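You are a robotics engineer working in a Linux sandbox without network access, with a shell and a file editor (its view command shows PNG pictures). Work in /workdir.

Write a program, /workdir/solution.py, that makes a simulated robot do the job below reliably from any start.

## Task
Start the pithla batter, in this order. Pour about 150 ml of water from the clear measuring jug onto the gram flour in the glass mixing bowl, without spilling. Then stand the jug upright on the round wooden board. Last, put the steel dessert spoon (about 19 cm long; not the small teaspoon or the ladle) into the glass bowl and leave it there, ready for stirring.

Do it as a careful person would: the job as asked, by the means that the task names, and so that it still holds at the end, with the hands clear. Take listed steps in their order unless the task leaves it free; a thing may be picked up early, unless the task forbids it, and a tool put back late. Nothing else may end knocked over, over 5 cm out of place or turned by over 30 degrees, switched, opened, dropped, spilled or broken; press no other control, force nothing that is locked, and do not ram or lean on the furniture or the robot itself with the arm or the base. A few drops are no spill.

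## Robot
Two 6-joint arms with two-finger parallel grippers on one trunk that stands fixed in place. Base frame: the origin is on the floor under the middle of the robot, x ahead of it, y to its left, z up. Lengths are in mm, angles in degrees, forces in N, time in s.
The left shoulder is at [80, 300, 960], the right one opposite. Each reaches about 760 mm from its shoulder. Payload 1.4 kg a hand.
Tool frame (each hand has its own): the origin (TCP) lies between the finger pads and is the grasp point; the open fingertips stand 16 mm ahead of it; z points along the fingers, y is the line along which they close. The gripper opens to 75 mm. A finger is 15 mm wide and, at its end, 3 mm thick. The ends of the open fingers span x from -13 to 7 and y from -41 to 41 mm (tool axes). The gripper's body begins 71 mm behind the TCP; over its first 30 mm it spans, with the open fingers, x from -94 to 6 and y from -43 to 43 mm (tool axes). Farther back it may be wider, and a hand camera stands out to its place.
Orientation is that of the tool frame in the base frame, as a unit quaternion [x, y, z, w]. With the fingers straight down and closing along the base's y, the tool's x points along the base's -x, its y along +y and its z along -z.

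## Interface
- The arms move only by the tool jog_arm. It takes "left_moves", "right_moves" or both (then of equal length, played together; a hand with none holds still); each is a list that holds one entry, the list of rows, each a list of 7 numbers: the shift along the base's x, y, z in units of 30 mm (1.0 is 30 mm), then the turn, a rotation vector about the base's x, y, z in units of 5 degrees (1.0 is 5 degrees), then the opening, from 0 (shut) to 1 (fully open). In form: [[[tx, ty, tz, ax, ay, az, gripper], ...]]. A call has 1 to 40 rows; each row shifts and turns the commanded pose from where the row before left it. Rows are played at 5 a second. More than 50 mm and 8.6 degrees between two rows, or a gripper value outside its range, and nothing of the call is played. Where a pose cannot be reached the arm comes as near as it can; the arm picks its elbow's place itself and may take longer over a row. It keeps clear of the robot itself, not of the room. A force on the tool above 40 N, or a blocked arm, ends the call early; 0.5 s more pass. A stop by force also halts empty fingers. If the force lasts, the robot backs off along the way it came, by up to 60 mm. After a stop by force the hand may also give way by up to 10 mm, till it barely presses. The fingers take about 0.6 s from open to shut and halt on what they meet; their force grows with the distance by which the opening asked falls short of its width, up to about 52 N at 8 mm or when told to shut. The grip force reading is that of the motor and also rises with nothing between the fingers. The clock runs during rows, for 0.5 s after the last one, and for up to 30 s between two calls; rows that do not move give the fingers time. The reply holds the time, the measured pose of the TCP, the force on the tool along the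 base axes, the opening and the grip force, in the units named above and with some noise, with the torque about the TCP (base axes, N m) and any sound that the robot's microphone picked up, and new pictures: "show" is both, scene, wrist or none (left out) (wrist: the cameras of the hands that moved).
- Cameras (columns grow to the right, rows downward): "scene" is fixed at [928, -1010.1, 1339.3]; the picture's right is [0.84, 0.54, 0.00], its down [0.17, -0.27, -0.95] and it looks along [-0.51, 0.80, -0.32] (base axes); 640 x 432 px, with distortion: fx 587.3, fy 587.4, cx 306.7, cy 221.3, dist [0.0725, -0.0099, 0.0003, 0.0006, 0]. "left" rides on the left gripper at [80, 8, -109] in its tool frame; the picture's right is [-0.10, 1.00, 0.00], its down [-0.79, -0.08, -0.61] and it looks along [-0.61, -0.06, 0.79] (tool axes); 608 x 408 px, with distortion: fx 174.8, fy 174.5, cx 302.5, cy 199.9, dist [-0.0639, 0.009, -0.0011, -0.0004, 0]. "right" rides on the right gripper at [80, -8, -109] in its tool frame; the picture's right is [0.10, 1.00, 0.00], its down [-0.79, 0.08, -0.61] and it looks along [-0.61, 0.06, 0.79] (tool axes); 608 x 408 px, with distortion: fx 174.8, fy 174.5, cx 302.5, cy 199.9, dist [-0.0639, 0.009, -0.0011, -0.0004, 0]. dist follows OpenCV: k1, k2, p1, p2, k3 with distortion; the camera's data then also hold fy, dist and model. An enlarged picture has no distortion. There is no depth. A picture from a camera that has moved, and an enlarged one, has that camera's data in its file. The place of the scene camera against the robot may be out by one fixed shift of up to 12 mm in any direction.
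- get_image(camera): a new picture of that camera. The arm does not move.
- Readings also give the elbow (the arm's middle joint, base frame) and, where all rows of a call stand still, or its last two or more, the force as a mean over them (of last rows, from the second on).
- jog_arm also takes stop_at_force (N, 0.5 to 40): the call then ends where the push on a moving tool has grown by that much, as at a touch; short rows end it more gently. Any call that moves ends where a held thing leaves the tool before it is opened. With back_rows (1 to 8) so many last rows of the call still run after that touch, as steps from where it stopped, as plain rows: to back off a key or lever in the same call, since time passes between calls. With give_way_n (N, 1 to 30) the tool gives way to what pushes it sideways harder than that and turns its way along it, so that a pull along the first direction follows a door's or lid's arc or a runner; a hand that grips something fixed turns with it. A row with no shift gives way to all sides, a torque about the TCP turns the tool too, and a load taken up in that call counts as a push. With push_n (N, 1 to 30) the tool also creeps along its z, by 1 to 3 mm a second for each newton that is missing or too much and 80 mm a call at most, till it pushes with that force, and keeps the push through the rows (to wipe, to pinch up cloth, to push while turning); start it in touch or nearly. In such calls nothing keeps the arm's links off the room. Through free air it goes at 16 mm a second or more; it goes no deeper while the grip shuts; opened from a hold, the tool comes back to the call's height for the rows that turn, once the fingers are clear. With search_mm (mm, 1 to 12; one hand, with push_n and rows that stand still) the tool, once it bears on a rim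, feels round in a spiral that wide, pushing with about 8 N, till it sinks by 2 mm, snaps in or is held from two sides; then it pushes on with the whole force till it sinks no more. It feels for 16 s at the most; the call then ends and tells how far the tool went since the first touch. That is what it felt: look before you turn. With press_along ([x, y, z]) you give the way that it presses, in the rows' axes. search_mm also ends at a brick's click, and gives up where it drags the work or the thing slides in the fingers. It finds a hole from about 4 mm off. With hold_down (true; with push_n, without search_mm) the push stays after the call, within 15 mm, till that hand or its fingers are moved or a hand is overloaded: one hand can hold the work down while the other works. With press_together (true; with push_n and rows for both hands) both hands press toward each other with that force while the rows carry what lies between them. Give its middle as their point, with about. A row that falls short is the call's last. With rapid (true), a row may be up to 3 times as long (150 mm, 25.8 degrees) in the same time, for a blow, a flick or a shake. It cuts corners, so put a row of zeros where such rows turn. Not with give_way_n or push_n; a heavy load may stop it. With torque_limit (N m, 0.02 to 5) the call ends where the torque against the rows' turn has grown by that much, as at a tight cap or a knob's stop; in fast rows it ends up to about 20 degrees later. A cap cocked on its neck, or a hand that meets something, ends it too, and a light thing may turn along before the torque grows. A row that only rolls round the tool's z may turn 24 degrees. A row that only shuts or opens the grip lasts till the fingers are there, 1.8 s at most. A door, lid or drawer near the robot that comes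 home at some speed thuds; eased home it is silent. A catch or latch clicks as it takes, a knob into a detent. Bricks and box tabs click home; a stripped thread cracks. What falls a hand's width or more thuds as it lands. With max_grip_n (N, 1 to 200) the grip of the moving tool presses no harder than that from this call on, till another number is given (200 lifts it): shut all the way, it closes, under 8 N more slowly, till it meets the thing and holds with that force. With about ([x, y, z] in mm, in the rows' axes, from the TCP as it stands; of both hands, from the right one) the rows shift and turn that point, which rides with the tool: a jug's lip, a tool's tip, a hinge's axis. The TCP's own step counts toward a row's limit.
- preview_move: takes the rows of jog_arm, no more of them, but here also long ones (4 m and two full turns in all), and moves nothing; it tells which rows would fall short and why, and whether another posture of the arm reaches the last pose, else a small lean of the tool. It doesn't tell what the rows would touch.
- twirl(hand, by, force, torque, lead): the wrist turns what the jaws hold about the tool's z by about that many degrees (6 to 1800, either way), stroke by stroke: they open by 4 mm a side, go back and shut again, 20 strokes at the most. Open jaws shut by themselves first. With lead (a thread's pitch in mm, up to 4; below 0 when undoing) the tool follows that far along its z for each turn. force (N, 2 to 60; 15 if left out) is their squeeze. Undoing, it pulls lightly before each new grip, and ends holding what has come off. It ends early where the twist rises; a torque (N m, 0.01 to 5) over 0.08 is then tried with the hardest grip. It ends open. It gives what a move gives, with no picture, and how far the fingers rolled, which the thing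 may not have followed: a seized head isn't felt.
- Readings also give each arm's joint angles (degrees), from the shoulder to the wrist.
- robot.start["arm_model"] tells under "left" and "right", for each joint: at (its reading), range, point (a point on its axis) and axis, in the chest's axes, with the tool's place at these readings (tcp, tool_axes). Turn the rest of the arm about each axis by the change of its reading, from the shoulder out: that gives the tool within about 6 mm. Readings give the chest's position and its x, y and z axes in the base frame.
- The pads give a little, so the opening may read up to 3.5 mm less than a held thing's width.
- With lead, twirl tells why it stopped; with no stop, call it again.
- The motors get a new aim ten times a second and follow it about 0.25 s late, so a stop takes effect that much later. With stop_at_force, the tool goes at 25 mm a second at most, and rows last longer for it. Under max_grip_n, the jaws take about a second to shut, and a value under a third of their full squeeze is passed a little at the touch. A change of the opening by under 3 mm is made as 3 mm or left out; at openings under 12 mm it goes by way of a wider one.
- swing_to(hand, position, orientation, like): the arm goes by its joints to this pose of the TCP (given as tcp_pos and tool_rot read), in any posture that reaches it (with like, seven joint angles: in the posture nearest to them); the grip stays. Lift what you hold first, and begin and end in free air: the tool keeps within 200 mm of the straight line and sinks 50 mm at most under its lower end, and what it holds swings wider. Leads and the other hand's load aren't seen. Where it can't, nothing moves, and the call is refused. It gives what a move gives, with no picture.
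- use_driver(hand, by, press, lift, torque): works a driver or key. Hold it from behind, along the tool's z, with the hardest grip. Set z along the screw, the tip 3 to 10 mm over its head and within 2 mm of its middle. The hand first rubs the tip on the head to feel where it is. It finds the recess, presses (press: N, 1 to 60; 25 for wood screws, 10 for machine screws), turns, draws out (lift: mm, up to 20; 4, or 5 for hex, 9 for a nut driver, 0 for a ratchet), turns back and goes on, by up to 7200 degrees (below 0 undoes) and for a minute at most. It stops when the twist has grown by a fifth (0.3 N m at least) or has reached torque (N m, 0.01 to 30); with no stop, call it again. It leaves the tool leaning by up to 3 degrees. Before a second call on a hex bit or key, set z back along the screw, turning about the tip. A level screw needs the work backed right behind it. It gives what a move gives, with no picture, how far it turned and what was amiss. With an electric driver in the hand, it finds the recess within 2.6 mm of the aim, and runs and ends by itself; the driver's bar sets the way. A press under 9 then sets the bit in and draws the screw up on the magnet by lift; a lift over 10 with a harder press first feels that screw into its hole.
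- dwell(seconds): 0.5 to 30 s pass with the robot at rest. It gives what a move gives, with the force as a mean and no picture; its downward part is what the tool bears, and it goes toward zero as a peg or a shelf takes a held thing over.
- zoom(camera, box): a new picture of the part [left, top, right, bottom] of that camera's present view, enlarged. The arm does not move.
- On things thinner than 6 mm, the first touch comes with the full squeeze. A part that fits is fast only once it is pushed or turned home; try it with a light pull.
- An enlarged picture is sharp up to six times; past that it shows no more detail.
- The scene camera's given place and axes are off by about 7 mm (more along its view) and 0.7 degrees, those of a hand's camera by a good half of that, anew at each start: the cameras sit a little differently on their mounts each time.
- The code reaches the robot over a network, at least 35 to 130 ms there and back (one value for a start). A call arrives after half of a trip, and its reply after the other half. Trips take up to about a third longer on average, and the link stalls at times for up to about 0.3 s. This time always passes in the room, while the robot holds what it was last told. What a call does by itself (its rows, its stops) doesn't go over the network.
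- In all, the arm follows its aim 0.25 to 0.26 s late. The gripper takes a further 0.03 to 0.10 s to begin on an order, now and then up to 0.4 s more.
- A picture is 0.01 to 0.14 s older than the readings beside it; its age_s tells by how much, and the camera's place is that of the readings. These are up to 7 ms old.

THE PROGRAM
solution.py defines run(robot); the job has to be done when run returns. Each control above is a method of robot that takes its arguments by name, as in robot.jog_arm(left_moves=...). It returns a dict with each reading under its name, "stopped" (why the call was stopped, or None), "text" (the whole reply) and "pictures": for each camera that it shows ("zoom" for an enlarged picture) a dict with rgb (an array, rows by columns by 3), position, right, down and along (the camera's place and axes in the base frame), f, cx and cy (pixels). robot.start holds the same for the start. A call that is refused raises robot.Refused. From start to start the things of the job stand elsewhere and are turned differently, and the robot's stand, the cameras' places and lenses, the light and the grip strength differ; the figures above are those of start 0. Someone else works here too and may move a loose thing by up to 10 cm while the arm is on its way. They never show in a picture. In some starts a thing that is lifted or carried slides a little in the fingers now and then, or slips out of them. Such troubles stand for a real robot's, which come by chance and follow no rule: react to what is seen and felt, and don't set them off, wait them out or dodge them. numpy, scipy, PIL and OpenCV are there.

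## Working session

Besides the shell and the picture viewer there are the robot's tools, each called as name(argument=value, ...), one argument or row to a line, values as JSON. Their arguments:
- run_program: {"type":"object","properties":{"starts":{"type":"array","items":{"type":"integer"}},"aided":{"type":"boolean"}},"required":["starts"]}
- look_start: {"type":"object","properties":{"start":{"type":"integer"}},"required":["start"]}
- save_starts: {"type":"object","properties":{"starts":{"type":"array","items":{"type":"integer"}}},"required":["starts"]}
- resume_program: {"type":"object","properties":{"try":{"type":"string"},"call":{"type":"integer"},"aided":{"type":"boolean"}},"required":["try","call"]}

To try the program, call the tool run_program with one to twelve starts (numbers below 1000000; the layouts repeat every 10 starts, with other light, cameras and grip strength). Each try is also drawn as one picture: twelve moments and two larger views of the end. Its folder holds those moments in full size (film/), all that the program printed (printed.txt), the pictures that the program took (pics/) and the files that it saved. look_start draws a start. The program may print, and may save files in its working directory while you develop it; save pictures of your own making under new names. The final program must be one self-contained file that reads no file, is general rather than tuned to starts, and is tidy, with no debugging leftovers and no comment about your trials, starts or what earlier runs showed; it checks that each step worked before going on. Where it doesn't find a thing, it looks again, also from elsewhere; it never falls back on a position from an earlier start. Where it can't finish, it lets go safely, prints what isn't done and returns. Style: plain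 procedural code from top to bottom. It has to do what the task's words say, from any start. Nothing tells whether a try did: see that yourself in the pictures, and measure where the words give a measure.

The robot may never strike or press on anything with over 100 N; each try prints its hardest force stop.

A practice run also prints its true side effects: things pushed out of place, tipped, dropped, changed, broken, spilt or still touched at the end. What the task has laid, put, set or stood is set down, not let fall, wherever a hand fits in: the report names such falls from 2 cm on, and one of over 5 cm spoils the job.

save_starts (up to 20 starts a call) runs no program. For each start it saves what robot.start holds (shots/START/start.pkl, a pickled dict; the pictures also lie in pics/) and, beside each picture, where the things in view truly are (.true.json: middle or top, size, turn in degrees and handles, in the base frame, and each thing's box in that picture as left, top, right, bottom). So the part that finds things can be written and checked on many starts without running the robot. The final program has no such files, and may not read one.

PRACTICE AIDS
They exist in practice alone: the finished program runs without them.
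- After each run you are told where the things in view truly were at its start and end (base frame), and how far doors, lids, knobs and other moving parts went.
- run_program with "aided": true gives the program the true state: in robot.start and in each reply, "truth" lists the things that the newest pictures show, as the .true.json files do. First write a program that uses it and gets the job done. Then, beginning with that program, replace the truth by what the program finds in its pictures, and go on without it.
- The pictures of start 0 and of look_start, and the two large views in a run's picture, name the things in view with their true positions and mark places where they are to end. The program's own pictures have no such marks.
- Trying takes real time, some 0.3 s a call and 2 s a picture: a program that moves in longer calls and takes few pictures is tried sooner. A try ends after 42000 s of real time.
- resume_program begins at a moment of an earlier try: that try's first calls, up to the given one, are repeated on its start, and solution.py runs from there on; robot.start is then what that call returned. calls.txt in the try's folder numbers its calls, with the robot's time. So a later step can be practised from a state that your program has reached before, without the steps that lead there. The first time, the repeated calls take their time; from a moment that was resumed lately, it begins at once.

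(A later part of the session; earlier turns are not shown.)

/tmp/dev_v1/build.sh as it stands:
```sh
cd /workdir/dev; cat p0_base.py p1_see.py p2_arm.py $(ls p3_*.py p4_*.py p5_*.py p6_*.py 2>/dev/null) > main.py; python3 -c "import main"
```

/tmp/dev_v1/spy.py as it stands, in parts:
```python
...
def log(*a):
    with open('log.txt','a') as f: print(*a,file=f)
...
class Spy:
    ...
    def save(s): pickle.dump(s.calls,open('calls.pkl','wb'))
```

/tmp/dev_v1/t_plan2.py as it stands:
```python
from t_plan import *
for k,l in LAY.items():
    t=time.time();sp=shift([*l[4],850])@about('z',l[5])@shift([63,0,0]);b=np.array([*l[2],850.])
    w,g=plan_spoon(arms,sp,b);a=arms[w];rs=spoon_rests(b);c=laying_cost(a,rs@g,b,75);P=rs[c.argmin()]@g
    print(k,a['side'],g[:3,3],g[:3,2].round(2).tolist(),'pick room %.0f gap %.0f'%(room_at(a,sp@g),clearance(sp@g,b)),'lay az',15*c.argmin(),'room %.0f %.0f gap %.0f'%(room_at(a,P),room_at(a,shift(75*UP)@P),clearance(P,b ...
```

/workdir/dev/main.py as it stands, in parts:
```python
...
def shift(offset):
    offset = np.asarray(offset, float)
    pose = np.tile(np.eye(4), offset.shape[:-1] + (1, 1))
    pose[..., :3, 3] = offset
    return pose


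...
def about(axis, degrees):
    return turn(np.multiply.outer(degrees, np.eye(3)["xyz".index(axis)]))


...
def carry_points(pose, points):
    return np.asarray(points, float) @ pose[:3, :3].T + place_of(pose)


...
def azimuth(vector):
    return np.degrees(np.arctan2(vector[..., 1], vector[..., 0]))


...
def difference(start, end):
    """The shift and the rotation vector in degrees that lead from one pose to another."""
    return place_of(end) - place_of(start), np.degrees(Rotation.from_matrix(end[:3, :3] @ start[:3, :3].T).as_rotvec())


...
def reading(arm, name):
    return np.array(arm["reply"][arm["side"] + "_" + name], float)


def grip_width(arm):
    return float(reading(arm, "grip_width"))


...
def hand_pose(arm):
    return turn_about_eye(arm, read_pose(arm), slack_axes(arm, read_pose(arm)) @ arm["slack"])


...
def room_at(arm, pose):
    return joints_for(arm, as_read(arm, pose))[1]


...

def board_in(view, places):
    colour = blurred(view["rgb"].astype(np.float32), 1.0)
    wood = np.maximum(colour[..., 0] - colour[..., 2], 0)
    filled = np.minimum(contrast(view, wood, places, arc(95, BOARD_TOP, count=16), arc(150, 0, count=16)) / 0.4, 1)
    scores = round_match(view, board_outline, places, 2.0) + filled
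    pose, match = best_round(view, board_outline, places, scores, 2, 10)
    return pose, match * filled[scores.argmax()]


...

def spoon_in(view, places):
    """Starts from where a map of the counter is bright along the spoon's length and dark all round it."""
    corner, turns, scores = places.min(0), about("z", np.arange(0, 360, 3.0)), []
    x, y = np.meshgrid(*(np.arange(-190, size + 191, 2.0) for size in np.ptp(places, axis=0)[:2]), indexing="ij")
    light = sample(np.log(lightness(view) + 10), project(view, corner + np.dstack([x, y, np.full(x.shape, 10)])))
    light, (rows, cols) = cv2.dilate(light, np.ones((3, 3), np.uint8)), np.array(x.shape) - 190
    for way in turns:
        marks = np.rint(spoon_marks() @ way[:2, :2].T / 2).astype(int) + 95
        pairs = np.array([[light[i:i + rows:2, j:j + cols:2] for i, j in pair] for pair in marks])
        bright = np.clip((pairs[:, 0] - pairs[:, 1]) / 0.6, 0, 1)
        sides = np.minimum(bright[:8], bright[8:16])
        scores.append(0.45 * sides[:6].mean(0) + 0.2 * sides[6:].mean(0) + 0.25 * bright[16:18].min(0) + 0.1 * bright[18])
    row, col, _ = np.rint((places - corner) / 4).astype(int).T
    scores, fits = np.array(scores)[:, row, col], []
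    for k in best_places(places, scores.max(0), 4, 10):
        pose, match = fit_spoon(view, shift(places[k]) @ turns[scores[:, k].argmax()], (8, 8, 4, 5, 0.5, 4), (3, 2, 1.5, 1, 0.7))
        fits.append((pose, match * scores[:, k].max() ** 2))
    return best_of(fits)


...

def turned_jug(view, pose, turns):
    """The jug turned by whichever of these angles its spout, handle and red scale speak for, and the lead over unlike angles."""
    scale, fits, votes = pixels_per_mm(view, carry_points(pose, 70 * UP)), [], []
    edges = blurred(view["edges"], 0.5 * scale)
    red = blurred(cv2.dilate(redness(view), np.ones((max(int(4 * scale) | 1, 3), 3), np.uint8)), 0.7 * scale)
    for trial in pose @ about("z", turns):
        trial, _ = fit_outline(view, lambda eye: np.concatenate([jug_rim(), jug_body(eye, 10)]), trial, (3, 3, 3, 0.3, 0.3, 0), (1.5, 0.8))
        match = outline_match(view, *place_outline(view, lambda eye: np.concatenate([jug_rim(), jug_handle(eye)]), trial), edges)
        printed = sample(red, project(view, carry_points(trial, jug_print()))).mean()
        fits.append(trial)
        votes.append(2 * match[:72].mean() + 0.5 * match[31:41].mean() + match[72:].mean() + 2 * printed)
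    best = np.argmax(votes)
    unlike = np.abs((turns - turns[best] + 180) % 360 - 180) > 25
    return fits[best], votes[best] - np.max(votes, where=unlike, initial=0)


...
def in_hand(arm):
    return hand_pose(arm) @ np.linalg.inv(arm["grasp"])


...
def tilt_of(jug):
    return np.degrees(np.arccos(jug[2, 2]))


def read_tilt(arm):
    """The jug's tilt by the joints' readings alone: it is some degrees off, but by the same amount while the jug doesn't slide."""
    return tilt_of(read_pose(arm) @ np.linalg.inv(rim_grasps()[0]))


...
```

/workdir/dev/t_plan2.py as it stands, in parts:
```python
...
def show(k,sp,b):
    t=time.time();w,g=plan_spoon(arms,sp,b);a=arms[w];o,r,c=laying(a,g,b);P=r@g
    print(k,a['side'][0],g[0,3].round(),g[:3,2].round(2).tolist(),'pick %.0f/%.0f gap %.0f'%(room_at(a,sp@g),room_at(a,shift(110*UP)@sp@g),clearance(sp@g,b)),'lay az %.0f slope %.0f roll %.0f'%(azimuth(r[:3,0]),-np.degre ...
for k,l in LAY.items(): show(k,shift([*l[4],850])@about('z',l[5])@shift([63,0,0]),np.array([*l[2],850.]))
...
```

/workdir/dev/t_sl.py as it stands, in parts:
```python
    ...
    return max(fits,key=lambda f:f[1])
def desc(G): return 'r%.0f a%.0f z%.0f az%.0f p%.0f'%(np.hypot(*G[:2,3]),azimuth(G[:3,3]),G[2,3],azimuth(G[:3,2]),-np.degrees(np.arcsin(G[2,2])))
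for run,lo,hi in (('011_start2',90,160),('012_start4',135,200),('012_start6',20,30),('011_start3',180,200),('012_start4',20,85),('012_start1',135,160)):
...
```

```bash
cd /workdir && cat dev/p4*.py
```

```text
# The jug. It is held by its wall, with one finger inside the rim.

def rim_grasp(angle, way):
    """The hand's pose in the jug's frame: at this angle from the handle, the fingers pointing along the rim one way or the other."""
    return shift(55 * heading(angle) + 123 * UP) @ pointing(angle + 88 * way, 40) @ about("z", 2.5 * way)


def rim_grasps():
    """All grasps clear of spout and handle. The first is the one to pour with: the camera then faces the scale."""
    return np.array([rim_grasp(angle * way, way) for way in (1, -1) for angle in (-38, -53, -68, -83, -98, -113, 80, 93, 106, 120)])


def before_grasp(pose):
    """Where the open hand waits, up and back from a rim grasp."""
    return shift(56 * UP - 30 * heading(azimuth(pose[..., :3, 2]))) @ pose


def strain(room):
    """The cost of working this close to the arm's limits, where handling the jug once more costs 1."""
    return (np.maximum(22 - room, 0) / 10) ** 2 + 20 * (room < 4)


def grasp_cost(arm, poses):
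    aloft = np.max([room_at(arm, shift([-pull, 0, CARRY]) @ poses) for pull in (0, 60, 120)], 0)
    return strain(np.min([room_at(arm, poses), room_at(arm, before_grasp(poses)), room_at(arm, shift(30 * UP) @ poses), aloft + 4], 0))


def pouring(bowl, bearing, tilt):
    """The jug's pose when tilted toward a bearing: the spout over the bowl's middle, the wall just clear of its rim."""
    short = np.interp(tilt, (30, 45, 52), (75, 22, 10))
    height = np.interp(tilt, (30, 40, 50, 60, 70, 80), (200, 178, 150, 131, 117, 110))
    return shift([bowl[0], bowl[1], COUNTER + height]) @ about("z", bearing + 180) @ shift([short, 0, 0]) @ about("y", -tilt) @ shift(-SPOUT)


def pour_bearing(arm, grasp, bowl):
    """The direction to pour in that suits the arm best, and its cost."""
    bearings = np.arange(60, 166, 5.0)
    room = np.min([room_at(arm, pouring(bowl, bearings, tilt) @ grasp) for tilt in (35, 45, 55, 62, 69)], 0)
    costs = strain(room) + ((bearings - 100) / 70) ** 2
    return bearings[costs.argmin()], costs.min()


def stands(things):
    """Poses in which the jug may be stood: on the board, and on the free counter between bowl and board.
    Gives them with their costs, and with which of them are on the board."""
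    bowl, board, jug = things["bowl"], things["board"], place_of(things["jug"])
    on_line = bowl + np.outer(np.arange(175, 400, 25.0), unit((board - bowl) * [1, 1, 0]))
    places = np.concatenate([[board], on_line, [jug], (on_line + jug) / 2]) * [1, 1, 0] + COUNTER * UP
    places[0, 2] += BOARD_TOP
    poses = (shift(places)[:, None] @ about("z", np.arange(0, 360, 12.0))).reshape(-1, 4, 4)
    middle, handle, on_board = place_of(poses), place_of(poses @ shift([95, 0, 0])), poses[:, 2, 3] > COUNTER
    from_bowl = np.minimum(flat_distance(middle, bowl) - 58, flat_distance(handle, bowl) - 12) - BOWL_RADIUS
    from_board = np.minimum(flat_distance(middle, board) - 52, flat_distance(handle, board)) - BOARD_RADIUS
    gap = np.minimum(from_bowl, np.where(on_board, 40, from_board + 10))
    handle_to_the_back = np.maximum(poses[:, 0, 0] - 0.4, 0)
    return poses, (np.maximum(40 - gap, 0) / 30) ** 2 + 20 * (gap < 18) + (handle_to_the_back / 0.3) ** 2, on_board


def plan(arms, things, poured):
    """Costs to the end of the jug's part: for each arm and grasp as the jug stands now, and for each stand that it may be put in.
    Also tells for which arms the first grasp is for pouring."""
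    grasps, (poses, crowding, on_board) = rim_grasps(), stands(things)
    there = np.array([grasp_cost(arm, poses @ grasps[:, None]) for arm in arms])
    here = np.array([grasp_cost(arm, things["jug"] @ grasps) for arm in arms])
    rest = np.where(on_board, 0, np.inf)
    for _ in range(2):
        onward = 1 + (there + crowding + rest).min(2)
        rest = np.minimum(rest, (there + onward[..., None]).min((0, 1)))
    onward = 1 + (there + crowding + rest).min(2)
    pours = np.zeros(onward.shape, bool)
    if not poured:
        to_pour = onward[:, 0] + [pour_bearing(arm, grasps[0], things["bowl"])[1] for arm in arms]
        rest = np.where(on_board, np.inf, (there[:, 0] + to_pour[:, None]).min(0))
        onward = 1 + (there + crowding + rest).min(2)
        pours[:, 0] = to_pour <= onward[:, 0]
        onward[:, 0] = np.minimum(onward[:, 0], to_pour)
    which, grasp = np.unravel_index((here + onward).argmin(), here.shape)
    return {"arm": which, "grasp": grasps[grasp], "pours": pours[which, grasp], "cost": (here + onward).min(),
            "stands": poses, "rest": crowding + rest, "on_board": on_board}


def see_jug(arm, expected):
    """The pose of the standing jug, from close by."""
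    wide = look(arm)
    jug, match = follow_jug(enlarge(arm, wide, place_outline(wide, jug_outline, expected)[0]), expected, 0.3)
    if match < 0.36 or flat_distance(place_of(jug), place_of(expected)) > 28:
        raise RuntimeError("the jug was not where it was expected")
    return jug


def in_hand(arm):
    return hand_pose(arm) @ np.linalg.inv(arm["grasp"])


def held_jug(arm):
    """Looks at the jug in the hand and, if it shows well, renews the grasp, as it may have slid. Gives the view, or else None."""
    wide = look(arm)
    view = enlarge(arm, wide, place_outline(wide, jug_outline, in_hand(arm))[0])
    jug, match = best_of(follow_jug(view, in_hand(arm) @ shift(-slid * UP), 4.0) for slid in (0, 10))
    if match < 0.47:
        return None
    arm["grasp"] = np.linalg.inv(jug) @ hand_pose(arm)
    return view


def pick_jug(arm, jug, grasp):
    arm["opening"] = 0.5
    swing(arm, raised(arm, before_grasp(jug @ grasp), 45))
    jug = see_jug(arm, jug)
    move(arm, before_grasp(jug @ grasp), 15)
    settle(arm, before_grasp(jug @ grasp), 4, 1.5)
    jug = see_jug(arm, jug)
    move(arm, jug @ grasp, 10)
    settle(arm, jug @ grasp, 2.5, 1, 25)
    if not 3 < grip(arm, 0.0) < 10:
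        raise RuntimeError("the fingers did not close on the jug's wall")
    arm.update(held="jug", grasp=grasp, stand=jug)
    move(arm, shift(35 * UP) @ jug @ grasp, 7)
    held_jug(arm)
    carry_jug(arm)


def carry_jug(arm):
    """Brings the jug upright to carrying height over its stand."""
    end = raised(arm, arm["stand"] @ arm["grasp"], CARRY)
    play(arm, as_read(arm, straight(in_hand(arm), end @ np.linalg.inv(arm["grasp"]), 14, 3.5) @ arm["grasp"]))
    settle(arm, end, 8, 2)


def bring_jug(arms, arm, watcher, things, poured):
    """Brings the jug close over the best stand. Gives False, with the jug aloft, if the board or the bowl has been moved meanwhile."""
    step = plan(arms, things, poured)
    arm["stand"] = step["stands"][np.argmin(grasp_cost(arm, step["stands"] @ arm["grasp"]) + step["rest"])]
    carry_jug(arm)
    held_jug(arm)
    if any([has_moved(watcher, things, name) for name in ("board", "bowl")]):
        return False
    move(arm, shift(30 * UP) @ arm["stand"] @ arm["grasp"], 10, 2.5)
    if has_moved(watcher, things, "board"):
        carry_jug(arm)
        return False
    return True


def set_jug_down(arm):
    held_jug(arm)
    settle(arm, shift(20 * UP) @ arm["stand"] @ arm["grasp"], 4, 1)
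    if not touch_down(arm, 45, 15):
        raise RuntimeError("the jug met nothing to stand on")
    arm["held"] = None
    grip(arm, 0.48)
    move(arm, before_grasp(hand_pose(arm)), 10)


def measure_water(arm):
    """The middle one of three readings of the scale."""
    amounts = []
    for _ in range(6):
        play(arm, [], still=4)
        view = held_jug(arm)
        amounts += water_in(view, in_hand(arm)) if view else []
        if len(amounts) == 3:
            return np.median(amounts)
    raise RuntimeError("the water line could not be read")


def tilt_of(jug):
    return np.degrees(np.arccos(jug[2, 2]))


def read_tilt(arm):
    """The jug's tilt by the joints' readings alone: it is some degrees off, but by the same amount while the jug doesn't slide."""
    return tilt_of(read_pose(arm) @ np.linalg.inv(rim_grasps()[0]))


def hold_of(arm):
    """How the jug sits in the fingers. The grip narrows as the curved wall slides out of it."""
    return np.array([arm["grasp"][2, 3], grip_width(arm)])


def has_slid(arm, hold):
    return (np.abs(hold_of(arm) - hold) > [4.5, 0.35]).any()


def creep(arm, aim, goal):
    """Tips the jug in small steps up to a read tilt, unless it slides."""
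    hold = hold_of(arm)
    for _ in range(40):
        missing, tilt = goal - read_tilt(arm), tilt_of(in_hand(arm))
        if missing < 0.15 or has_slid(arm, hold):
            break
        play(arm, [aim(tilt + np.clip(missing / 2, 0.25, 1.5)) @ np.linalg.inv(aim(tilt)) @ read_pose(arm)])


def tip_jug(arm, watcher, things, left, missing, before):
    """Tips the jug over the bowl, lets it run and brings it back. With the tilt and hold of the stage before, it pours all
    that is missing; going by the pictures alone, it stays short of that. Gives the tilt and hold of this stage, or None."""
    def aim(tilt):
        return pouring(things["bowl"], bearing, tilt) @ arm["grasp"]

    if has_moved(watcher, things, "bowl"):
        before = None
    bearing, _ = pour_bearing(arm, rim_grasps()[0], things["bowl"])
    first, last = np.interp([left, left - missing + min(35, 0.55 * missing)], KEPT, KEPT_TILT) - [5, 0]
    swing(arm, aim(35), 14, 3.5)
    try:
        for tilt in np.linspace(35, first, 4)[1:]:
            move(arm, aim(tilt), 8, 2)
        held_jug(arm)
        settle(arm, aim(first), 5, 1)
        if has_moved(watcher, things, "bowl"):
            return None
        if before and not has_slid(arm, before["hold"]):
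            goal = before["tilt"] + missing / ML_PER_DEGREE
        else:
            for short in (2.5, 1.0):
                creep(arm, aim, read_tilt(arm) + 0.85 * (last - short - tilt_of(in_hand(arm))))
                held_jug(arm)
            goal = read_tilt(arm) + 0.85 * (last - tilt_of(in_hand(arm)))
        hold = hold_of(arm)
        creep(arm, aim, goal)
        play(arm, [], still=18)
        return {"tilt": read_tilt(arm), "hold": hold}
    finally:
        if arm["held"]:
            play(arm, [as_read(arm, aim(tilt)) for tilt in np.linspace(tilt_of(in_hand(arm)), 35, 12)[1:]])
            swing(arm, raised(arm, arm["stand"] @ arm["grasp"], CARRY), 14, 3.5)


def pour(arm, watcher, things, water):
    """Pours in stages and reads the scale in between. Stops early, for a new grasp, if the jug has slid too far."""
    before = None
    for stage in range(7):
        left = measure_water(arm)
        water["poured"] = water.setdefault("full", left) - left
        if water["poured"] >= ENOUGH or stage == 6 or (stage and (arm["grasp"][2, 3] > 138 or grip_width(arm) < 4.2)):
            return
        before = tip_jug(arm, watcher, things, left, WANTED - water["poured"], before)


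def handle_jug(arms, water):
    """Takes the jug up once: to pour, to stand it on the board, or to stand it so that one of these can be done.
    Gives whether the jug's part was already finished."""
    things = {"board": place_of(find(arms, "board", {})), "bowl": place_of(find(arms[::-1], "bowl", {}))}
    things["jug"] = find(arms, "jug", things)
    if water["poured"] >= ENOUGH and flat_distance(place_of(things["jug"]), things["board"]) < 50:
        return True
    step = plan(arms, things, water["poured"] >= ENOUGH)
    arm, watcher = arms[step["arm"]], arms[1 - step["arm"]]
    if step["pours"]:
        seen = spot(arm, "bowl", things["bowl"], 132, 132, {})
        things["bowl"] = things["bowl"] if seen is None else place_of(seen)
    pick_jug(arm, things["jug"], step["grasp"])
    if step["pours"]:
        pour(arm, watcher, things, water)
    for _ in range(4):
        if bring_jug(arms, arm, watcher, things, water["poured"] >= ENOUGH):
            set_jug_down(arm)
            go_home(arm)
            return False
    raise RuntimeError("the board and the bowl would not stay in their places")
```

```bash
cd /workdir && cat dev/p5*.py dev/p6*.py dev/spy.py dev/rl.py dev/pic.py dev/rd.py
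```

```text
# The spoon. It is pinched across its handle, with the fingertips on the counter.

def hand_points():
    """Points on the edges of the part-open fingers, the gripper's body and the camera, in the hand's frame."""
    depth = np.linspace(0, 87, 10)
    edges = [np.stack([x, side * (18 + 0.2 * depth), 16 - depth], 1) for side in (-1, 1) for x in (7 + 0 * depth, -8 - 0.9 * depth)]
    body = [[x, y, z] for x in (6, -44, -94) for y in (-43, 0, 43) for z in (-71, -101)]
    camera = [[x, y, z] for x in (62, 98) for y in (-26, 26) for z in (-91, -127)]
    return np.concatenate(edges + [body, camera])


def clearance(poses, bowl):
    """How far the hand at each pose keeps from the bowl, and its body and camera from the counter."""
    points = place_of(poses)[..., None, :] + hand_points() @ np.swapaxes(poses[..., :3, :3], -1, -2)
    out, height = flat_distance(points, bowl), points[..., 2] - COUNTER
    wall = zip((45, 58, 64, 68, 72, 75, 78, 80, 86, 92), (5, 20, 30, 40, 50, 60, 70, 80, 80, 80))
    from_wall = np.min([np.hypot(out - radius, height - level) for radius, level in wall], 0)
    return np.minimum(from_wall.min(-1), height[..., 40:].min(-1) - 10)


def spoon_grasps():
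    """Grasps near the handle's narrow neck, with the fingers pitched toward the scoop or away from it, and perhaps leaning sideways."""
    grasps = []
    for along, way, pitch, lean in itertools.product((-64, -82), (0, 180), range(55, 116, 10), (0, -12, 12, -24, 24)):
        height = 16 * np.sin(np.radians(pitch)) + 8 * abs(np.cos(np.radians(pitch)))
        grasps.append(shift([along, 0, 0]) @ about("x", lean) @ shift(height * UP) @ pointing(way, pitch))
    return np.array(grasps)


def hand_cost(arm, poses, bowl):
    gap = clearance(poses, bowl)
    return strain(room_at(arm, poses)) + (np.maximum(22 - gap, 0) / 8) ** 2 + 20 * (gap < 6)


def laying(arm, grasp, bowl):
    """The best way to lay the held spoon in the bowl: its pose over the bowl, its pose with the scoop on the flour, and the cost."""
    ways = np.array(list(itertools.product(range(0, 360, 15), (33, 42), (0, -15, 15, -30, 30), (0, -25))), float)
    bearing, slope, roll, flatter = ways.T
    scoops = shift([bowl[0], bowl[1], COUNTER + 17]) @ about("z", bearing) @ shift([16, 0, 0])
    rests = scoops @ about("y", slope) @ about("x", roll)
    overs = shift(105 * UP) @ scoops @ about("y", slope + flatter) @ about("x", roll)
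    costs = hand_cost(arm, rests @ grasp, bowl) + strain(room_at(arm, overs @ grasp) + 4) + (roll / 30) ** 2 + (slope - 33) / 30
    return overs[costs.argmin()], rests[costs.argmin()], costs.min()


def plan_spoon(arms, spoon, bowl):
    """The arm and the grasp to take the spoon with. A leaning grasp is dear, as it may roll the spoon over."""
    grasps = spoon_grasps()
    costs = np.array([hand_cost(arm, spoon @ grasps, bowl) + strain(room_at(arm, shift(110 * UP) @ spoon @ grasps) + 4) for arm in arms])
    costs += 16 * np.abs(grasps[:, 2, 1])
    best = zip(*np.unravel_index(costs.argsort(None)[:30], costs.shape))
    which, grasp = min(best, key=lambda way: costs[way] + laying(arms[way[0]], grasps[way[1]], bowl)[2])
    return which, grasps[grasp]


def see_spoon(arm, freedom, expected=None):
    """The spoon near where it is expected, or else in the hand, and how well it matches."""
    wide = look(arm)
    expected = in_hand(arm) if expected is None else expected
    view = enlarge(arm, wide, around(expected @ shift([-63, 0, 0]), 110, 15))
    return fit_spoon(view, expected, freedom, (8, 6, 4, 3, 2, 1.5, 1, 0.7))


def pick_spoon(arm, spoon, grasp):
    arm["opening"] = 0.45
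    swing(arm, raised(arm, spoon @ grasp, 120))
    for height in (45, 12):
        spoon, match = see_spoon(arm, (12, 12, 3, 0.3, 0.3, 4), spoon)
        if match < 0.5:
            raise RuntimeError("the spoon was not where it was expected")
        move(arm, shift((height + 10) * UP) @ spoon @ grasp, 12)
        settle(arm, shift(height * UP) @ spoon @ grasp, 3, 1.5, 35)
    if not touch_down(arm, 30, 9):
        raise RuntimeError("the fingers did not find the counter")
    play(arm, [shift(6 * UP) @ read_pose(arm)])
    if not 0.7 < grip(arm, 0.0) < 15:
        raise RuntimeError("the fingers did not close on the spoon's handle")
    arm.update(held="spoon", grasp=grasp, stand=spoon)
    move(arm, shift(45 * UP) @ spoon @ grasp, 8)
    move(arm, raised(arm, spoon @ grasp, 125), 15)


def lay_spoon(arm, watcher, things):
    for _ in range(3):
        over, rest, _ = laying(arm, arm["grasp"], things["bowl"])
        swing(arm, over @ arm["grasp"], 20, 5)
        spoon, match = see_spoon(arm, (6, 3, 4, 2, 8, 2))
        if match > 0.55:
            arm["grasp"] = np.linalg.inv(spoon) @ hand_pose(arm)
        settle(arm, over @ arm["grasp"], 6, 2.5)
        if not has_moved(watcher, things, "bowl"):
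            break
    move(arm, shift(26 * UP) @ rest @ arm["grasp"], 8, 2.5)
    settle(arm, shift(16 * UP) @ rest @ arm["grasp"], 4, 2, 35)
    touch_down(arm, 30, 9)
    arm["held"] = None
    grip(arm, 0.4)
    move(arm, hand_pose(arm) @ shift([0, 0, -25]), 6)
    move(arm, raised(arm, hand_pose(arm), 50), 10)
    go_home(arm)


def spoon_is_in(arms, bowl):
    """Looks steeply down into the bowl for the spoon, with its scoop on the flour and its handle on the rim in any direction."""
    arm = min(arms, key=lambda each: flat_distance(each["shoulder"], bowl))
    swing(arm, raised(arm, shift(bowl) @ about("z", azimuth(bowl - arm["shoulder"])) @ shift([-40, 0, 0]) @ pointing(0, 70), 200))
    wide = look(arm)
    view = enlarge(arm, wide, around(shift(bowl), 115, 100))
    go_home(arm)
    seen, _ = bowl_in(view, places_in(view, bowl, 24, 24, {}))
    rests = np.array([shift([along, across, 15]) @ about("y", np.degrees(np.arctan2(66, along + np.sqrt(80 ** 2 - across ** 2))) - 2.7)
                      for along in range(-16, 41, 8) for across in range(-28, 29, 7)])
    trials = (seen @ about("z", np.arange(0, 360, 3.0))[:, None] @ rests).reshape(-1, 4, 4)
    points, tangents = np.einsum("tij,pkj->ktpi", trials[:, :3, :3], spoon_outline(None))
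    scores = outline_match(view, place_of(trials)[:, None] + points, tangents, blurred(view["edges"], pixels_per_mm(view, bowl))).mean(1)
    return best_of(fit_spoon(view, trials[k], (4, 4, 4, 8, 2, 3), (2, 1.5, 1, 0.7)) for k in np.argsort(-scores)[:6])[1] > 0.45


def handle_spoon(arms, progress):
    """Takes the spoon up and lays it in the bowl. Gives whether it was in there already."""
    things = {"bowl": place_of(find(arms[::-1], "bowl", {}))}
    if spoon_is_in(arms, things["bowl"]) and progress["spoon taken"]:
        return True
    spoon = find(arms[::-1], "spoon", {})
    which, grasp = plan_spoon(arms, spoon, things["bowl"])
    progress["spoon taken"] = True
    pick_spoon(arms[which], spoon, grasp)
    lay_spoon(arms[which], arms[1 - which], things)
    return False


# The job.

def let_go(arm):
    """Puts what the hand holds down where it last stood or was to stand, and takes the hand home."""
    if arm["held"]:
        swing(arm, raised(arm, arm["stand"] @ arm["grasp"], CARRY), 14, 3.5)
        move(arm, shift(30 * UP) @ arm["stand"] @ arm["grasp"], 10, 2.5)
        touch_down(arm, 70, 15)
        arm["held"] = None
    grip(arm, 0.45)
    go_home(arm)


def keep_trying(arms, step, tries):
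    """Repeats a step until it gives that it is done. After a mishap the hands let go, and the step looks at everything anew."""
    for _ in range(tries):
        try:
            for arm in arms:
                if np.linalg.norm(difference(hand_pose(arm), home(arm))[0]) > 60:
                    let_go(arm)
            if step():
                return True
        except (RuntimeError, ValueError, arms[0]["robot"].Refused) as mishap:
            print(f"Trying again, because {mishap}.")
    return False


def run(robot):
    arms = [new_arm(robot, "right"), new_arm(robot, "left")]
    water = {"poured": 0.0, "spoon taken": False}
    if not keep_trying(arms, lambda: handle_jug(arms, water), 14):
        print(f"Not done: {water['poured']:.0f} ml are poured; the jug was not seen on the board, and the spoon is not in the bowl.")
    elif not keep_trying(arms, lambda: handle_spoon(arms, water), 6):
        print("Not done: the spoon was not seen in the bowl.")
    else:
        print(f"Done: {water['poured']:.0f} ml are poured, the jug stands on the board and the spoon is in the bowl.")
    keep_trying(arms, lambda: True, 3)
import numpy as np,pickle,os
from scipy.spatial.transform import Rotation as Rot
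np.set_printoptions(precision=1,suppress=True,linewidth=200)
def log(*a):
    with open('log.txt','a') as f: print(*a,file=f)
def start_no(): return int(os.getcwd().split('start')[-1])
class Spy:
    def __init__(s,robot):
        s.r=robot;s.start=robot.start;s.Refused=robot.Refused;s.n=0;s.calls=[];s.truth={};s.note(robot.start)
    def note(s,r):
        for t in r.get('truth') or []: s.truth[t['name']]=t
    def __getattr__(s,name):
        def call(**kw):
            r=getattr(s.r,name)(**kw);s.n+=1;s.note(r)
            s.calls.append((name,kw,{k:v for k,v in r.items() if k not in('pictures',)}))
            extra=[l for l in r['text'].split('\n') if l and not l.startswith(('time','left_','right_','chest')) and 'joints allow' not in l]
            if name=='jog_arm' and (r['stopped'] or extra): log('  call',s.n,'STOP',r['stopped'],str(extra)[:200])
            return r
        return call
    def save(s): pickle.dump(s.calls,open('calls.pkl','wb'))
from tv import *
import glob,json,sys
from manh import load
from pic import files
NAMES={'jug':'measuring jug','bowl':'glass mixing bowl','board':'round rolling board','spoon':'spoon'}
def looks(run,lo=0,hi=9999):
    """list of dict(n,side,wide file,zoom files,truth,reply)"""
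    C=pickle.load(open(run+'/calls.pkl','rb'));F=files(run);out=[];truth={}
    for n,(name,k,r) in enumerate(C,1):
        for t in r.get('truth') or []: truth[t['name']]=t
        if n not in F: continue
        if name=='zoom': out[-1]['z'].append(F[n]);out[-1]['zn'].append(n)
        else: out.append(dict(n=n,side='left' if 'left_moves' in k else 'right',w=F[n],z=[],zn=[],truth=dict(truth),reply=r,run=run))
    return [o for o in out if lo<=o['n']<=hi]
def V(o):
    c=load(o['w']);f=o['w']+'.turn.npy'
    if not os.path.exists(f): np.save(f,room_turn(c)[0])
    cam=shift(c['position'])@turn(np.degrees(np.load(f)));cam[:3,:3]=cam[:3,:3]@np.stack([c['right'],c['down'],c['along']],1)
    return make_view(c,cam),[make_view(load(z),cam) for z in o['z']]
def TP(o,name):
    t=o['truth'].get(NAMES[name])
    return None if t is None else shift([*t['centre'][:2],850])@about('z',t['yaw'])@shift([{'jug':-13.5,'spoon':63}.get(name,0),0,0])
def tagged(run,word):
    ns=[int(l.split()[0]) for l in open(run+'/log.txt') if word in l and l.split()[0].isdigit()]
    return [o for o in looks(run) if o['zn'] and o['zn'][-1] in ns]
def sheet2(ims,cols,name='a.png',sc=1.0):
    ims=[cv2.resize(np.ascontiguousarray(i),None,fx=sc,fy=sc,interpolation=cv2.INTER_AREA) for i in ims];ims+=[ims[0]*0]*(-len(ims)%cols)
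    cv2.imwrite('/workdir/pics/'+name,np.vstack([np.hstack(ims[i:i+cols]) for i in range(0,len(ims),cols)])[:,:,::-1])
"""pic.py RUN call... : prints picture files of these calls (zoom or wide)"""
import sys,glob,os,pickle
def files(run):
    calls=pickle.load(open(run+'/calls.pkl','rb'));fs=sorted(f for f in glob.glob(run+'/pics/*.png') if not os.path.basename(f).startswith('000'))
    ns=[i+1 for i,c in enumerate(calls) if c[0]=='zoom' or c[1].get('show')]
    assert len(ns)==len(fs),(len(ns),len(fs))
    return dict(zip(ns,fs))
if __name__=='__main__':
    F=files(sys.argv[1]);print(' '.join(F[int(n)] for n in sys.argv[2:]))
import sys,pickle,numpy as np
C=pickle.load(open(sys.argv[1]+'/calls.pkl','rb'));s=sys.argv[2];a,b=int(sys.argv[3]),int(sys.argv[4]);name=sys.argv[5] if len(sys.argv)>5 else None
for i in range(a,b+1):
    n,k,r=C[i-1]
    if n!='jog_arm' or s+'_moves' not in k: continue
    t=[x for x in r.get('truth') or [] if x['name']==name]
    print(i,r['time'],len(k[s+'_moves'][0]),np.round(r[s+'_tcp_pos']),r[s+'_grip_width'],r[s+'_gripper_force'],r[s+'_ft_force'],r['stopped'],{k:v for k,v in t[0].items() if k in('centre','tilt','yaw')} if t else '')
```

```bash
cd /workdir && cat > dev/wrap.py <<'EOF'
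"""development wrapper: logs selected functions of main against the truth"""
import sys,importlib.util,os,shutil,traceback
import numpy as np
from spy import *
def go(robot,entry=None):
    shutil.copy('/workdir/dev/main.py','main_used.py')
    import main as M
    R=Spy(robot);last={}
    NAMES={'jug':'measuring jug','bowl':'glass mixing bowl','board':'round rolling board','spoon':'spoon'}
    def now(): return '%3d %5.1f'%(R.n,next((c[2]['time'] for c in R.calls[::-1] if 'time' in c[2]),0))
    def tp(name):
        t=R.truth.get(NAMES[name])
        if not t: return None
        p=M.shift([*t['centre'][:2],850])@M.about('z',t['yaw'])
        return p@M.shift([{'jug':-13.5,'spoon':63}.get(name,0),0,0])
    def vs(name,p):
        t=tp(name);s='(%.0f,%.0f,%.0f)%.0f'%(*p[:3,3],M.azimuth(p[:3,0]))
        return s if t is None else s+' d(%.0f,%.0f)%.0f'%(*(p-t)[:2,3],(M.azimuth(p[:3,0])-M.azimuth(t[:3,0])+180)%360-180 if name in('jug','spoon') else 0)
    def hook(name,after=None,before=None):
        if not hasattr(M,name): return
        f=getattr(M,name)
        def safe(h,*a,**k):
            try: h(*a,**k)
            except Exception: log('HOOKERR',name,traceback.format_exc()[-300:])
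        def g(*a,**k):
            if before: safe(before,*a,**k)
            r=f(*a,**k)
            if after: safe(after,r,*a,**k)
            return r
        setattr(M,name,g)
    sc=[]
    for n in ('board_in','bowl_in','jug_in','spoon_in'): hook(n,lambda r,*a:sc.append('%.2f'%r[1]))
    hook('turned_jug',lambda r,v,p,t:len(t)>50 and sc.append('lead%.2f'%r[1]))
    hook('spot',lambda r,arm,name,*a:log(now(),'spot',arm['side'][0],name,' '.join(sc),None if r is None else vs(name,r)),lambda *a:sc.clear())
    hook('follow_jug',lambda r,*a:last.setdefault('m',[]).append(r[1]))
    hook('see_jug',lambda r,*a:log(now(),'see_jug %.2f'%max(last['m']),vs('jug',r)),lambda *a:last.update(m=[]))
    def held(r,arm):
        t=R.truth.get(NAMES['jug']);G=arm['grasp'];j=M.in_hand(arm)
        log(now(),'held %.2f tilt %.1f'%(max(last['m']),M.tilt_of(j)),'(%s)'%t['tilt'] if t else '','read %.1f w%.1f'%(M.read_tilt(arm),M.grip_width(arm)),'G r%.0f a%.0f z%.0f'%(np.hypot(*G[:2,3]),M.azimuth(G[:3,3]),G[2,3]),'az%.0f p%.0f'%(M.azimuth(G[:3,2]),-np.degrees(np.arcsin(G[2,2]))),'tip',M.carry_points(j,M.SPOUT).round(),('dc %s'%(M.carry_points(j,[13.5,0,72])-t['centre']).round()) if t else '')
    hook('held_jug',held,lambda *a:last.update(m=[]))
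    hook('water_in',lambda r,*a:log('   water',np.round(r)))
    hook('measure_water',lambda r,*a:log(now(),'WATER %.0f'%r))
    hook('creep',lambda r,arm,aim,goal:log(now(),'creep goal %.2f read %.2f tilt %.1f w%.1f'%(goal,M.read_tilt(arm),M.tilt_of(M.in_hand(arm)),M.grip_width(arm))))
    hook('tip_jug',lambda r,arm,w,th,left,missing,before:log(now(),'TIPPED left %.0f missing %.0f'%(left,missing),before and '%.2f'%before['tilt'],'->',r and '%.2f'%r['tilt'],r and r['hold']))
    hook('pick_jug',None,lambda arm,j,g:log(now(),'PICK',arm['side'],'a%.0f'%M.azimuth(g[:3,3]),'az %.0f'%M.azimuth((j@g)[:3,2]),'room %.0f'%M.room_at(arm,j@g)))
    hook('set_jug_down',None,lambda arm:log(now(),'SET',arm['side'],arm['stand'][:3,3].round(),'%.0f'%M.azimuth(arm['stand'][:3,0])))
    hook('grip',lambda r,arm,o:o==0 and log(now(),'grip %.1f'%r))
    hook('touch_down',lambda r,arm,*a:log(now(),'touch',r,'from %.0f to %.0f'%(last['z'],M.hand_pose(arm)[2,3]),'thing z %.0f'%M.in_hand(arm)[2,3] if arm['held'] else '',M.reading(arm,'ft_force'),'w%.1f'%M.grip_width(arm)),lambda arm,*a:last.update(z=M.hand_pose(arm)[2,3]))
    hook('see_spoon',lambda r,arm,*a:log(now(),'see_spoon %.2f'%r[1],vs('spoon',r[0]),'slope %.0f'%np.degrees(np.arcsin(-r[0][2,0])),'w%.1f'%M.grip_width(arm)))
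    hook('pick_spoon',None,lambda arm,s,g:log(now(),'PICK spoon',arm['side'],g[:3,3].round(),g[:3,2].round(2).tolist(),'room %.0f'%M.room_at(arm,s@g)))
    hook('laying',lambda r,*a:last.update(lay=r))
    hook('lay_spoon',lambda r,*a:log(now(),'LAID bearing %.0f cost %.1f'%(M.azimuth(last['lay'][1][:3,0]),last['lay'][2]),{k:v for k,v in R.truth.get('spoon',{}).items() if k in('centre','tilt','yaw')}))
    hook('fit_spoon',lambda r,*a:last.setdefault('fs',[]).append(r[1]))
    hook('spoon_is_in',lambda r,*a:log(now(),'SPOON_IS_IN',r,np.round(last['fs'],2).tolist()),lambda *a:last.update(fs=[]))
    def settled(r,arm,pose,*a):
        o,w=M.difference(M.hand_pose(arm),pose)
        if np.linalg.norm(o)>8 or np.linalg.norm(w)>2.5: log('   unsettled',o,w)
    hook('settle',settled)
    M.print=lambda *a:(log(now(),'PRINT',*a),print(*a))
    seen={}
    note=R.note
    def note2(r):
        note(r)
        for n in ('bowl','board','spoon','jug'):
            t=R.truth.get(NAMES[n])
            if t:
                if n in seen and np.linalg.norm(np.subtract(seen[n],t['centre']))>8 and not any(isinstance(a,dict) and a['held']==n for a in last.get('arms',[])) and abs(t['centre'][2]-seen[n][2])<3: log(now(),'MOVED',n,seen[n],t['centre'])
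                seen[n]=t['centre']
    R.note=note2
    hook('new_arm',lambda r,*a:last.setdefault('arms',[]).append(r))
    try: (entry or M.run)(R)
    except BaseException: log('CRASH',traceback.format_exc());raise
    finally: R.save()
EOF
sh dev/build.sh; cat dev/t_plan2.py; nproc; ls runs
```

```text
from t_plan import *
def show(k,sp,b):
    t=time.time();w,g=plan_spoon(arms,sp,b);a=arms[w];o,r,c=laying(a,g,b);P=r@g
    print(k,a['side'][0],g[0,3].round(),g[:3,2].round(2).tolist(),'pick %.0f/%.0f gap %.0f'%(room_at(a,sp@g),room_at(a,shift(110*UP)@sp@g),clearance(sp@g,b)),'lay az %.0f slope %.0f roll %.0f'%(azimuth(r[:3,0]),-np.degrees(np.arcsin(r[2,0])),np.degrees(np.arctan2(r[2,1],r[2,2]))),'room %.0f/%.0f gap %.0f'%(room_at(a,P),room_at(a,o@g),clearance(P,b)),'%.1fs'%(time.time()-t))
for k,l in LAY.items(): show(k,shift([*l[4],850])@about('z',l[5])@shift([63,0,0]),np.array([*l[2],850.]))
show('1m',shift([601,324,850])@about('z',-43)@shift([63,0,0]),np.array([570,201,850.]))
for yaw in (90,-90,180,60,130): show('far%d'%yaw,shift([606,400,850])@about('z',yaw)@shift([63,0,0]),np.array([570,150,850.]))
2
002_start8
003_start8
004_start6
005_start12
005_start14
005_start16
005_start18
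005_start6
005_start8
006_start1
006_start11
006_start6
007_start11
007_start21
007_start6
008_start20
008_start21
008_start22
008_start23
008_start24
008_start25
008_start26
008_start28
008_start29
009_start128
009_start21
009_start28
010_start38
010_start48
011_start0
011_start2
011_start3
012_start1
012_start4
012_start5
012_start6
012_start8
012_start9
```

run_program(
  starts=[1,2,4,5,6],
  aided=true,
)

```text
start 1: the program ran to its end; ended at 263 s after 222 calls; force stops 0; side effects: none; picture: runs/013_start1/film.png
truly, at the start (base frame, mm): measuring jug middle [582.0, -15.0, 922.0], turned -76.0 degrees; glass mixing bowl middle [570.0, 201.0, 890.0], turned -8.0 degrees; round rolling board middle [602.0, -325.0, 861.0], turned -130.0 degrees; spoon middle [586.0, 401.0, 859.0], turned -46.0 degrees; teaspoon middle [775.0, 315.0, 857.0], turned 88.0 degrees; big burner knob middle [756.0, -440.0, 906.0], turned to 0.0 degrees (shut 0.0, open 170.0); pot cupboard drawer middle [770.0, -140.0, 726.0], slid to 0.0 (shut 0.0, open 575.0); ladle middle [747.0, 100.0, 894.0], turned -86.0 degrees; spice box lid middle [792.0, 510.0, 857.0], turned -90.0 degrees
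truly, at the end (base frame, mm): measuring jug middle [589.0, -326.0, 944.0], turned 179.0 degrees; glass mixing bowl middle [570.0, 201.0, 890.0], turned -8.0 degrees; round rolling board middle [602.0, -325.0, 861.0], turned -130.0 degrees; spoon middle [616.0, 469.0, 859.0], turned -46.0 degrees
truly, parts that move: big burner knob turns from 0 (shut) to 170 (open) degrees: 0 at the start, 0 to 0 on the way, 0 at the end; pot cupboard drawer slides from 0 (shut) to 575 (open) mm: 0 at the start, 0 to 0 on the way, 0 at the end; top brown cabinet drawer slides from 0 (shut) to 575 (open) mm: 0 at the start, 0 to 0 on the way, 0 at the end; second brown cabinet drawer slides from 0 (shut) to 575 (open) mm: 0 at the start, 0 to 0 on the way, 0 at the end
Trying again, because the spoon was not where it was expected.
Done: 159 ml are poured, the jug stands on the board and the spoon is in the bowl.

start 2: the program ran to its end; ended at 334 s after 284 calls; force stops 0; side effects: none; picture: runs/013_start2/film.png
truly, at the start (base frame, mm): measuring jug middle [488.0, -65.0, 922.0], turned 32.0 degrees; glass mixing bowl middle [494.0, 151.0, 890.0], turned 94.0 degrees; round rolling board middle [522.0, -372.0, 861.0], turned 122.0 degrees; spoon middle [494.0, 457.0, 859.0], turned -129.0 degrees; big burner knob middle [656.0, -440.0, 906.0], turned to 0.0 degrees (shut 0.0, open 170.0); pot cupboard drawer middle [670.0, -140.0, 726.0], slid to 0.0 (shut 0.0, open 575.0); teaspoon middle [685.0, 315.0, 857.0], turned 88.0 degrees; ladle middle [657.0, 100.0, 894.0], turned -86.0 degrees; spice box lid middle [702.0, 510.0, 857.0], turned -90.0 degrees
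truly, at the end (base frame, mm): measuring jug middle [516.0, -385.0, 944.0], turned -109.0 degrees; glass mixing bowl middle [494.0, 151.0, 890.0], turned 94.0 degrees; round rolling board middle [522.0, -372.0, 861.0], turned 122.0 degrees; spoon middle [529.0, 152.0, 907.0], turned 180.0 degrees
truly, parts that move: big burner knob turns from 0 (shut) to 170 (open) degrees: 0 at the start, 0 to 0 on the way, 0 at the end; pot cupboard drawer slides from 0 (shut) to 575 (open) mm: 0 at the start, 0 to 0 on the way, 0 at the end; small burner knob turns from 0 (shut) to 170 (open) degrees: 0 at the start, 0 to 0 on the way, 0 at the end; kitchen scale tare button slides from 0 (shut) to 2 (open) mm: -0 at the start, -0 to -0 on the way, -0 at the end; top brown cabinet drawer slides from 0 (shut) to 575 (open) mm: 0 at the start, 0 to 0 on the way, 0 at the end; second brown cabinet drawer slides from 0 (shut) to 575 (open) mm: 0 at the start, 0 to 0 on the way, 0 at the end
Trying again, because the jug slipped out of the fingers.
Done: 146 ml are poured, the jug stands on the board and the spoon is in the bowl.

start 4: the program ran to its end; ended at 496 s after 412 calls; force stops 0; side effects: spilled 50 ml or g; mixing bowl was pushed out of place; something was spilt; picture: runs/013_start4/film.png
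truly, at the start (base frame, mm): measuring jug middle [436.0, -158.0, 922.0], turned -175.0 degrees; glass mixing bowl middle [455.0, 92.0, 890.0], turned 152.0 degrees; round rolling board middle [461.0, -502.0, 861.0], turned -175.0 degrees; spoon middle [407.0, 274.0, 859.0], turned -1.0 degrees; big burner knob middle [606.0, -440.0, 906.0], turned to 0.0 degrees (shut 0.0, open 170.0); teaspoon middle [678.0, 185.0, 857.0], turned 88.0 degrees; spice box lid middle [695.0, 380.0, 857.0], turned -90.0 degrees; pot cupboard drawer middle [620.0, -140.0, 726.0], slid to 0.0 (shut 0.0, open 575.0); ladle middle [650.0, -30.0, 894.0], turned -86.0 degrees; kitchen scale tare button middle [632.0, 571.0, 869.0], slid to -0.0 (shut 0.0, open 2.0); chopped onion bowl middle [750.0, 170.0, 868.0], turned -90.0 degrees; top brown cabinet drawer middle [621.0, 600.0, 728.0], slid to 0.0 (shut 0.0, open 575.0); chopped green chilli bowl middle [745.0, 75.0, 868.0], turned -90.0 degrees; big burner pan support middle [795.0, -440.0, 964.0], turned -90.0 degrees; steel kadai pan middle [795.0, -440.0, 1036.0], turned -65.0 degrees
truly, at the end (base frame, mm): measuring jug middle [444.0, -513.0, 944.0], turned -130.0 degrees; glass mixing bowl middle [414.0, 37.0, 890.0], turned 112.0 degrees; round rolling board middle [461.0, -502.0, 861.0], turned -175.0 degrees; spoon middle [382.0, 28.0, 907.0], turned 15.0 degrees; big burner knob middle [606.0, -440.0, 906.0], turned to 0.0 degrees (shut 0.0, open 170.0)
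truly, parts that move: big burner knob turns from 0 (shut) to 170 (open) degrees: 0 at the start, 0 to 0 on the way, 0 at the end; pot cupboard drawer slides from 0 (shut) to 575 (open) mm: 0 at the start, 0 to 0 on the way, 0 at the end; kitchen scale tare button slides from 0 (shut) to 2 (open) mm: -0 at the start, -0 to -0 on the way, -0 at the end; top brown cabinet drawer slides from 0 (shut) to 575 (open) mm: 0 at the start, 0 to 0 on the way, 0 at the end; small burner knob turns from 0 (shut) to 170 (open) degrees: 0 at the start, 0 to 0 on the way, 0 at the end
Trying again, because the spoon was not where it was expected.
Trying again, because the left hand was held back.
Trying again, because the left hand was held back.
Trying again, because the left hand was held back.
Not done: the spoon was not seen in the bowl.

start 5: the program ran to its end; ended at 383 s after 314 calls; force stops 0; side effects: none; picture: runs/013_start5/film.png
truly, at the start (base frame, mm): measuring jug middle [485.0, 5.0, 922.0], turned -15.0 degrees; glass mixing bowl middle [453.0, 234.0, 890.0], turned 97.0 degrees; round rolling board middle [503.0, -381.0, 861.0], turned -49.0 degrees; spoon middle [479.0, 517.0, 859.0], turned 81.0 degrees; teaspoon middle [678.0, 353.0, 857.0], turned 88.0 degrees; big burner knob middle [606.0, -440.0, 906.0], turned to 0.0 degrees (shut 0.0, open 170.0); top brown cabinet drawer middle [621.0, 600.0, 728.0], slid to 0.0 (shut 0.0, open 575.0); spice box lid middle [695.0, 548.0, 857.0], turned -90.0 degrees; chopped onion bowl middle [750.0, 338.0, 868.0], turned -90.0 degrees; pot cupboard drawer middle [620.0, -140.0, 726.0], slid to 0.0 (shut 0.0, open 575.0); chopped green chilli bowl middle [745.0, 243.0, 868.0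], turned -90.0 degrees; kitchen scale tare button middle [632.0, 739.0, 869.0], slid to -0.0 (shut 0.0, open 2.0); second brown cabinet drawer middle [621.0, 600.0, 584.0], slid to 0.0 (shut 0.0, open 575.0); ladle middle [650.0, 138.0, 894.0], turned -86.0 degrees
truly, at the end (base frame, mm): measuring jug middle [500.0, -374.0, 944.0], turned 130.0 degrees; glass mixing bowl middle [453.0, 234.0, 890.0], turned 97.0 degrees; round rolling board middle [503.0, -381.0, 861.0], turned -49.0 degrees; spoon middle [420.0, 226.0, 907.0], turned 18.0 degrees; big burner knob middle [606.0, -440.0, 906.0], turned to 0.0 degrees (shut 0.0, open 170.0)
truly, parts that move: big burner knob turns from 0 (shut) to 170 (open) degrees: 0 at the start, 0 to 0 on the way, 0 at the end; top brown cabinet drawer slides from 0 (shut) to 575 (open) mm: 0 at the start, 0 to 0 on the way, 0 at the end; pot cupboard drawer slides from 0 (shut) to 575 (open) mm: 0 at the start, 0 to 0 on the way, 0 at the end; kitchen scale tare button slides from 0 (shut) to 2 (open) mm: -0 at the start, -0 to -0 on the way, -0 at the end; second brown cabinet drawer slides from 0 (shut) to 575 (open) mm: 0 at the start, 0 to 0 on the way, 0 at the end; small burner knob turns from 0 (shut) to 170 (open) degrees: 0 at the start, 0 to 0 on the way, 0 at the end
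Trying again, because the spoon was not where it was expected.
Done: 158 ml are poured, the jug stands on the board and the spoon is in the bowl.

start 6: the program ran to its end; ended at 305 s after 264 calls; force stops 0; side effects: none; picture: runs/013_start6/film.png
truly, at the start (base frame, mm): measuring jug middle [601.0, -129.0, 922.0], turned -158.0 degrees; glass mixing bowl middle [570.0, 99.0, 890.0], turned -21.0 degrees; round rolling board middle [599.0, -405.0, 861.0], turned 146.0 degrees; spoon middle [606.0, 358.0, 859.0], turned -26.0 degrees; big burner knob middle [756.0, -340.0, 906.0], turned to 0.0 degrees (shut 0.0, open 170.0); teaspoon middle [828.0, 234.0, 857.0], turned 88.0 degrees
truly, at the end (base frame, mm): measuring jug middle [597.0, -400.0, 944.0], turned -122.0 degrees; glass mixing bowl middle [569.0, 99.0, 890.0], turned -23.0 degrees; round rolling board middle [599.0, -405.0, 861.0], turned 146.0 degrees; spoon middle [541.0, 78.0, 907.0], turned 48.0 degrees
truly, parts that move: big burner knob turns from 0 (shut) to 170 (open) degrees: 0 at the start, 0 to 0 on the way, 0 at the end; pot cupboard drawer slides from 0 (shut) to 575 (open) mm: 0 at the start, 0 to 0 on the way, 0 at the end; small burner knob turns from 0 (shut) to 170 (open) degrees: 0 at the start, 0 to 0 on the way, 0 at the end; kitchen scale tare button slides from 0 (shut) to 2 (open) mm: -0 at the start, -0 to -0 on the way, -0 at the end; top brown cabinet drawer slides from 0 (shut) to 575 (open) mm: 0 at the start, 0 to 0 on the way, 0 at the end
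Done: 155 ml are poured, the jug stands on the board and the spoon is in the bowl.
```

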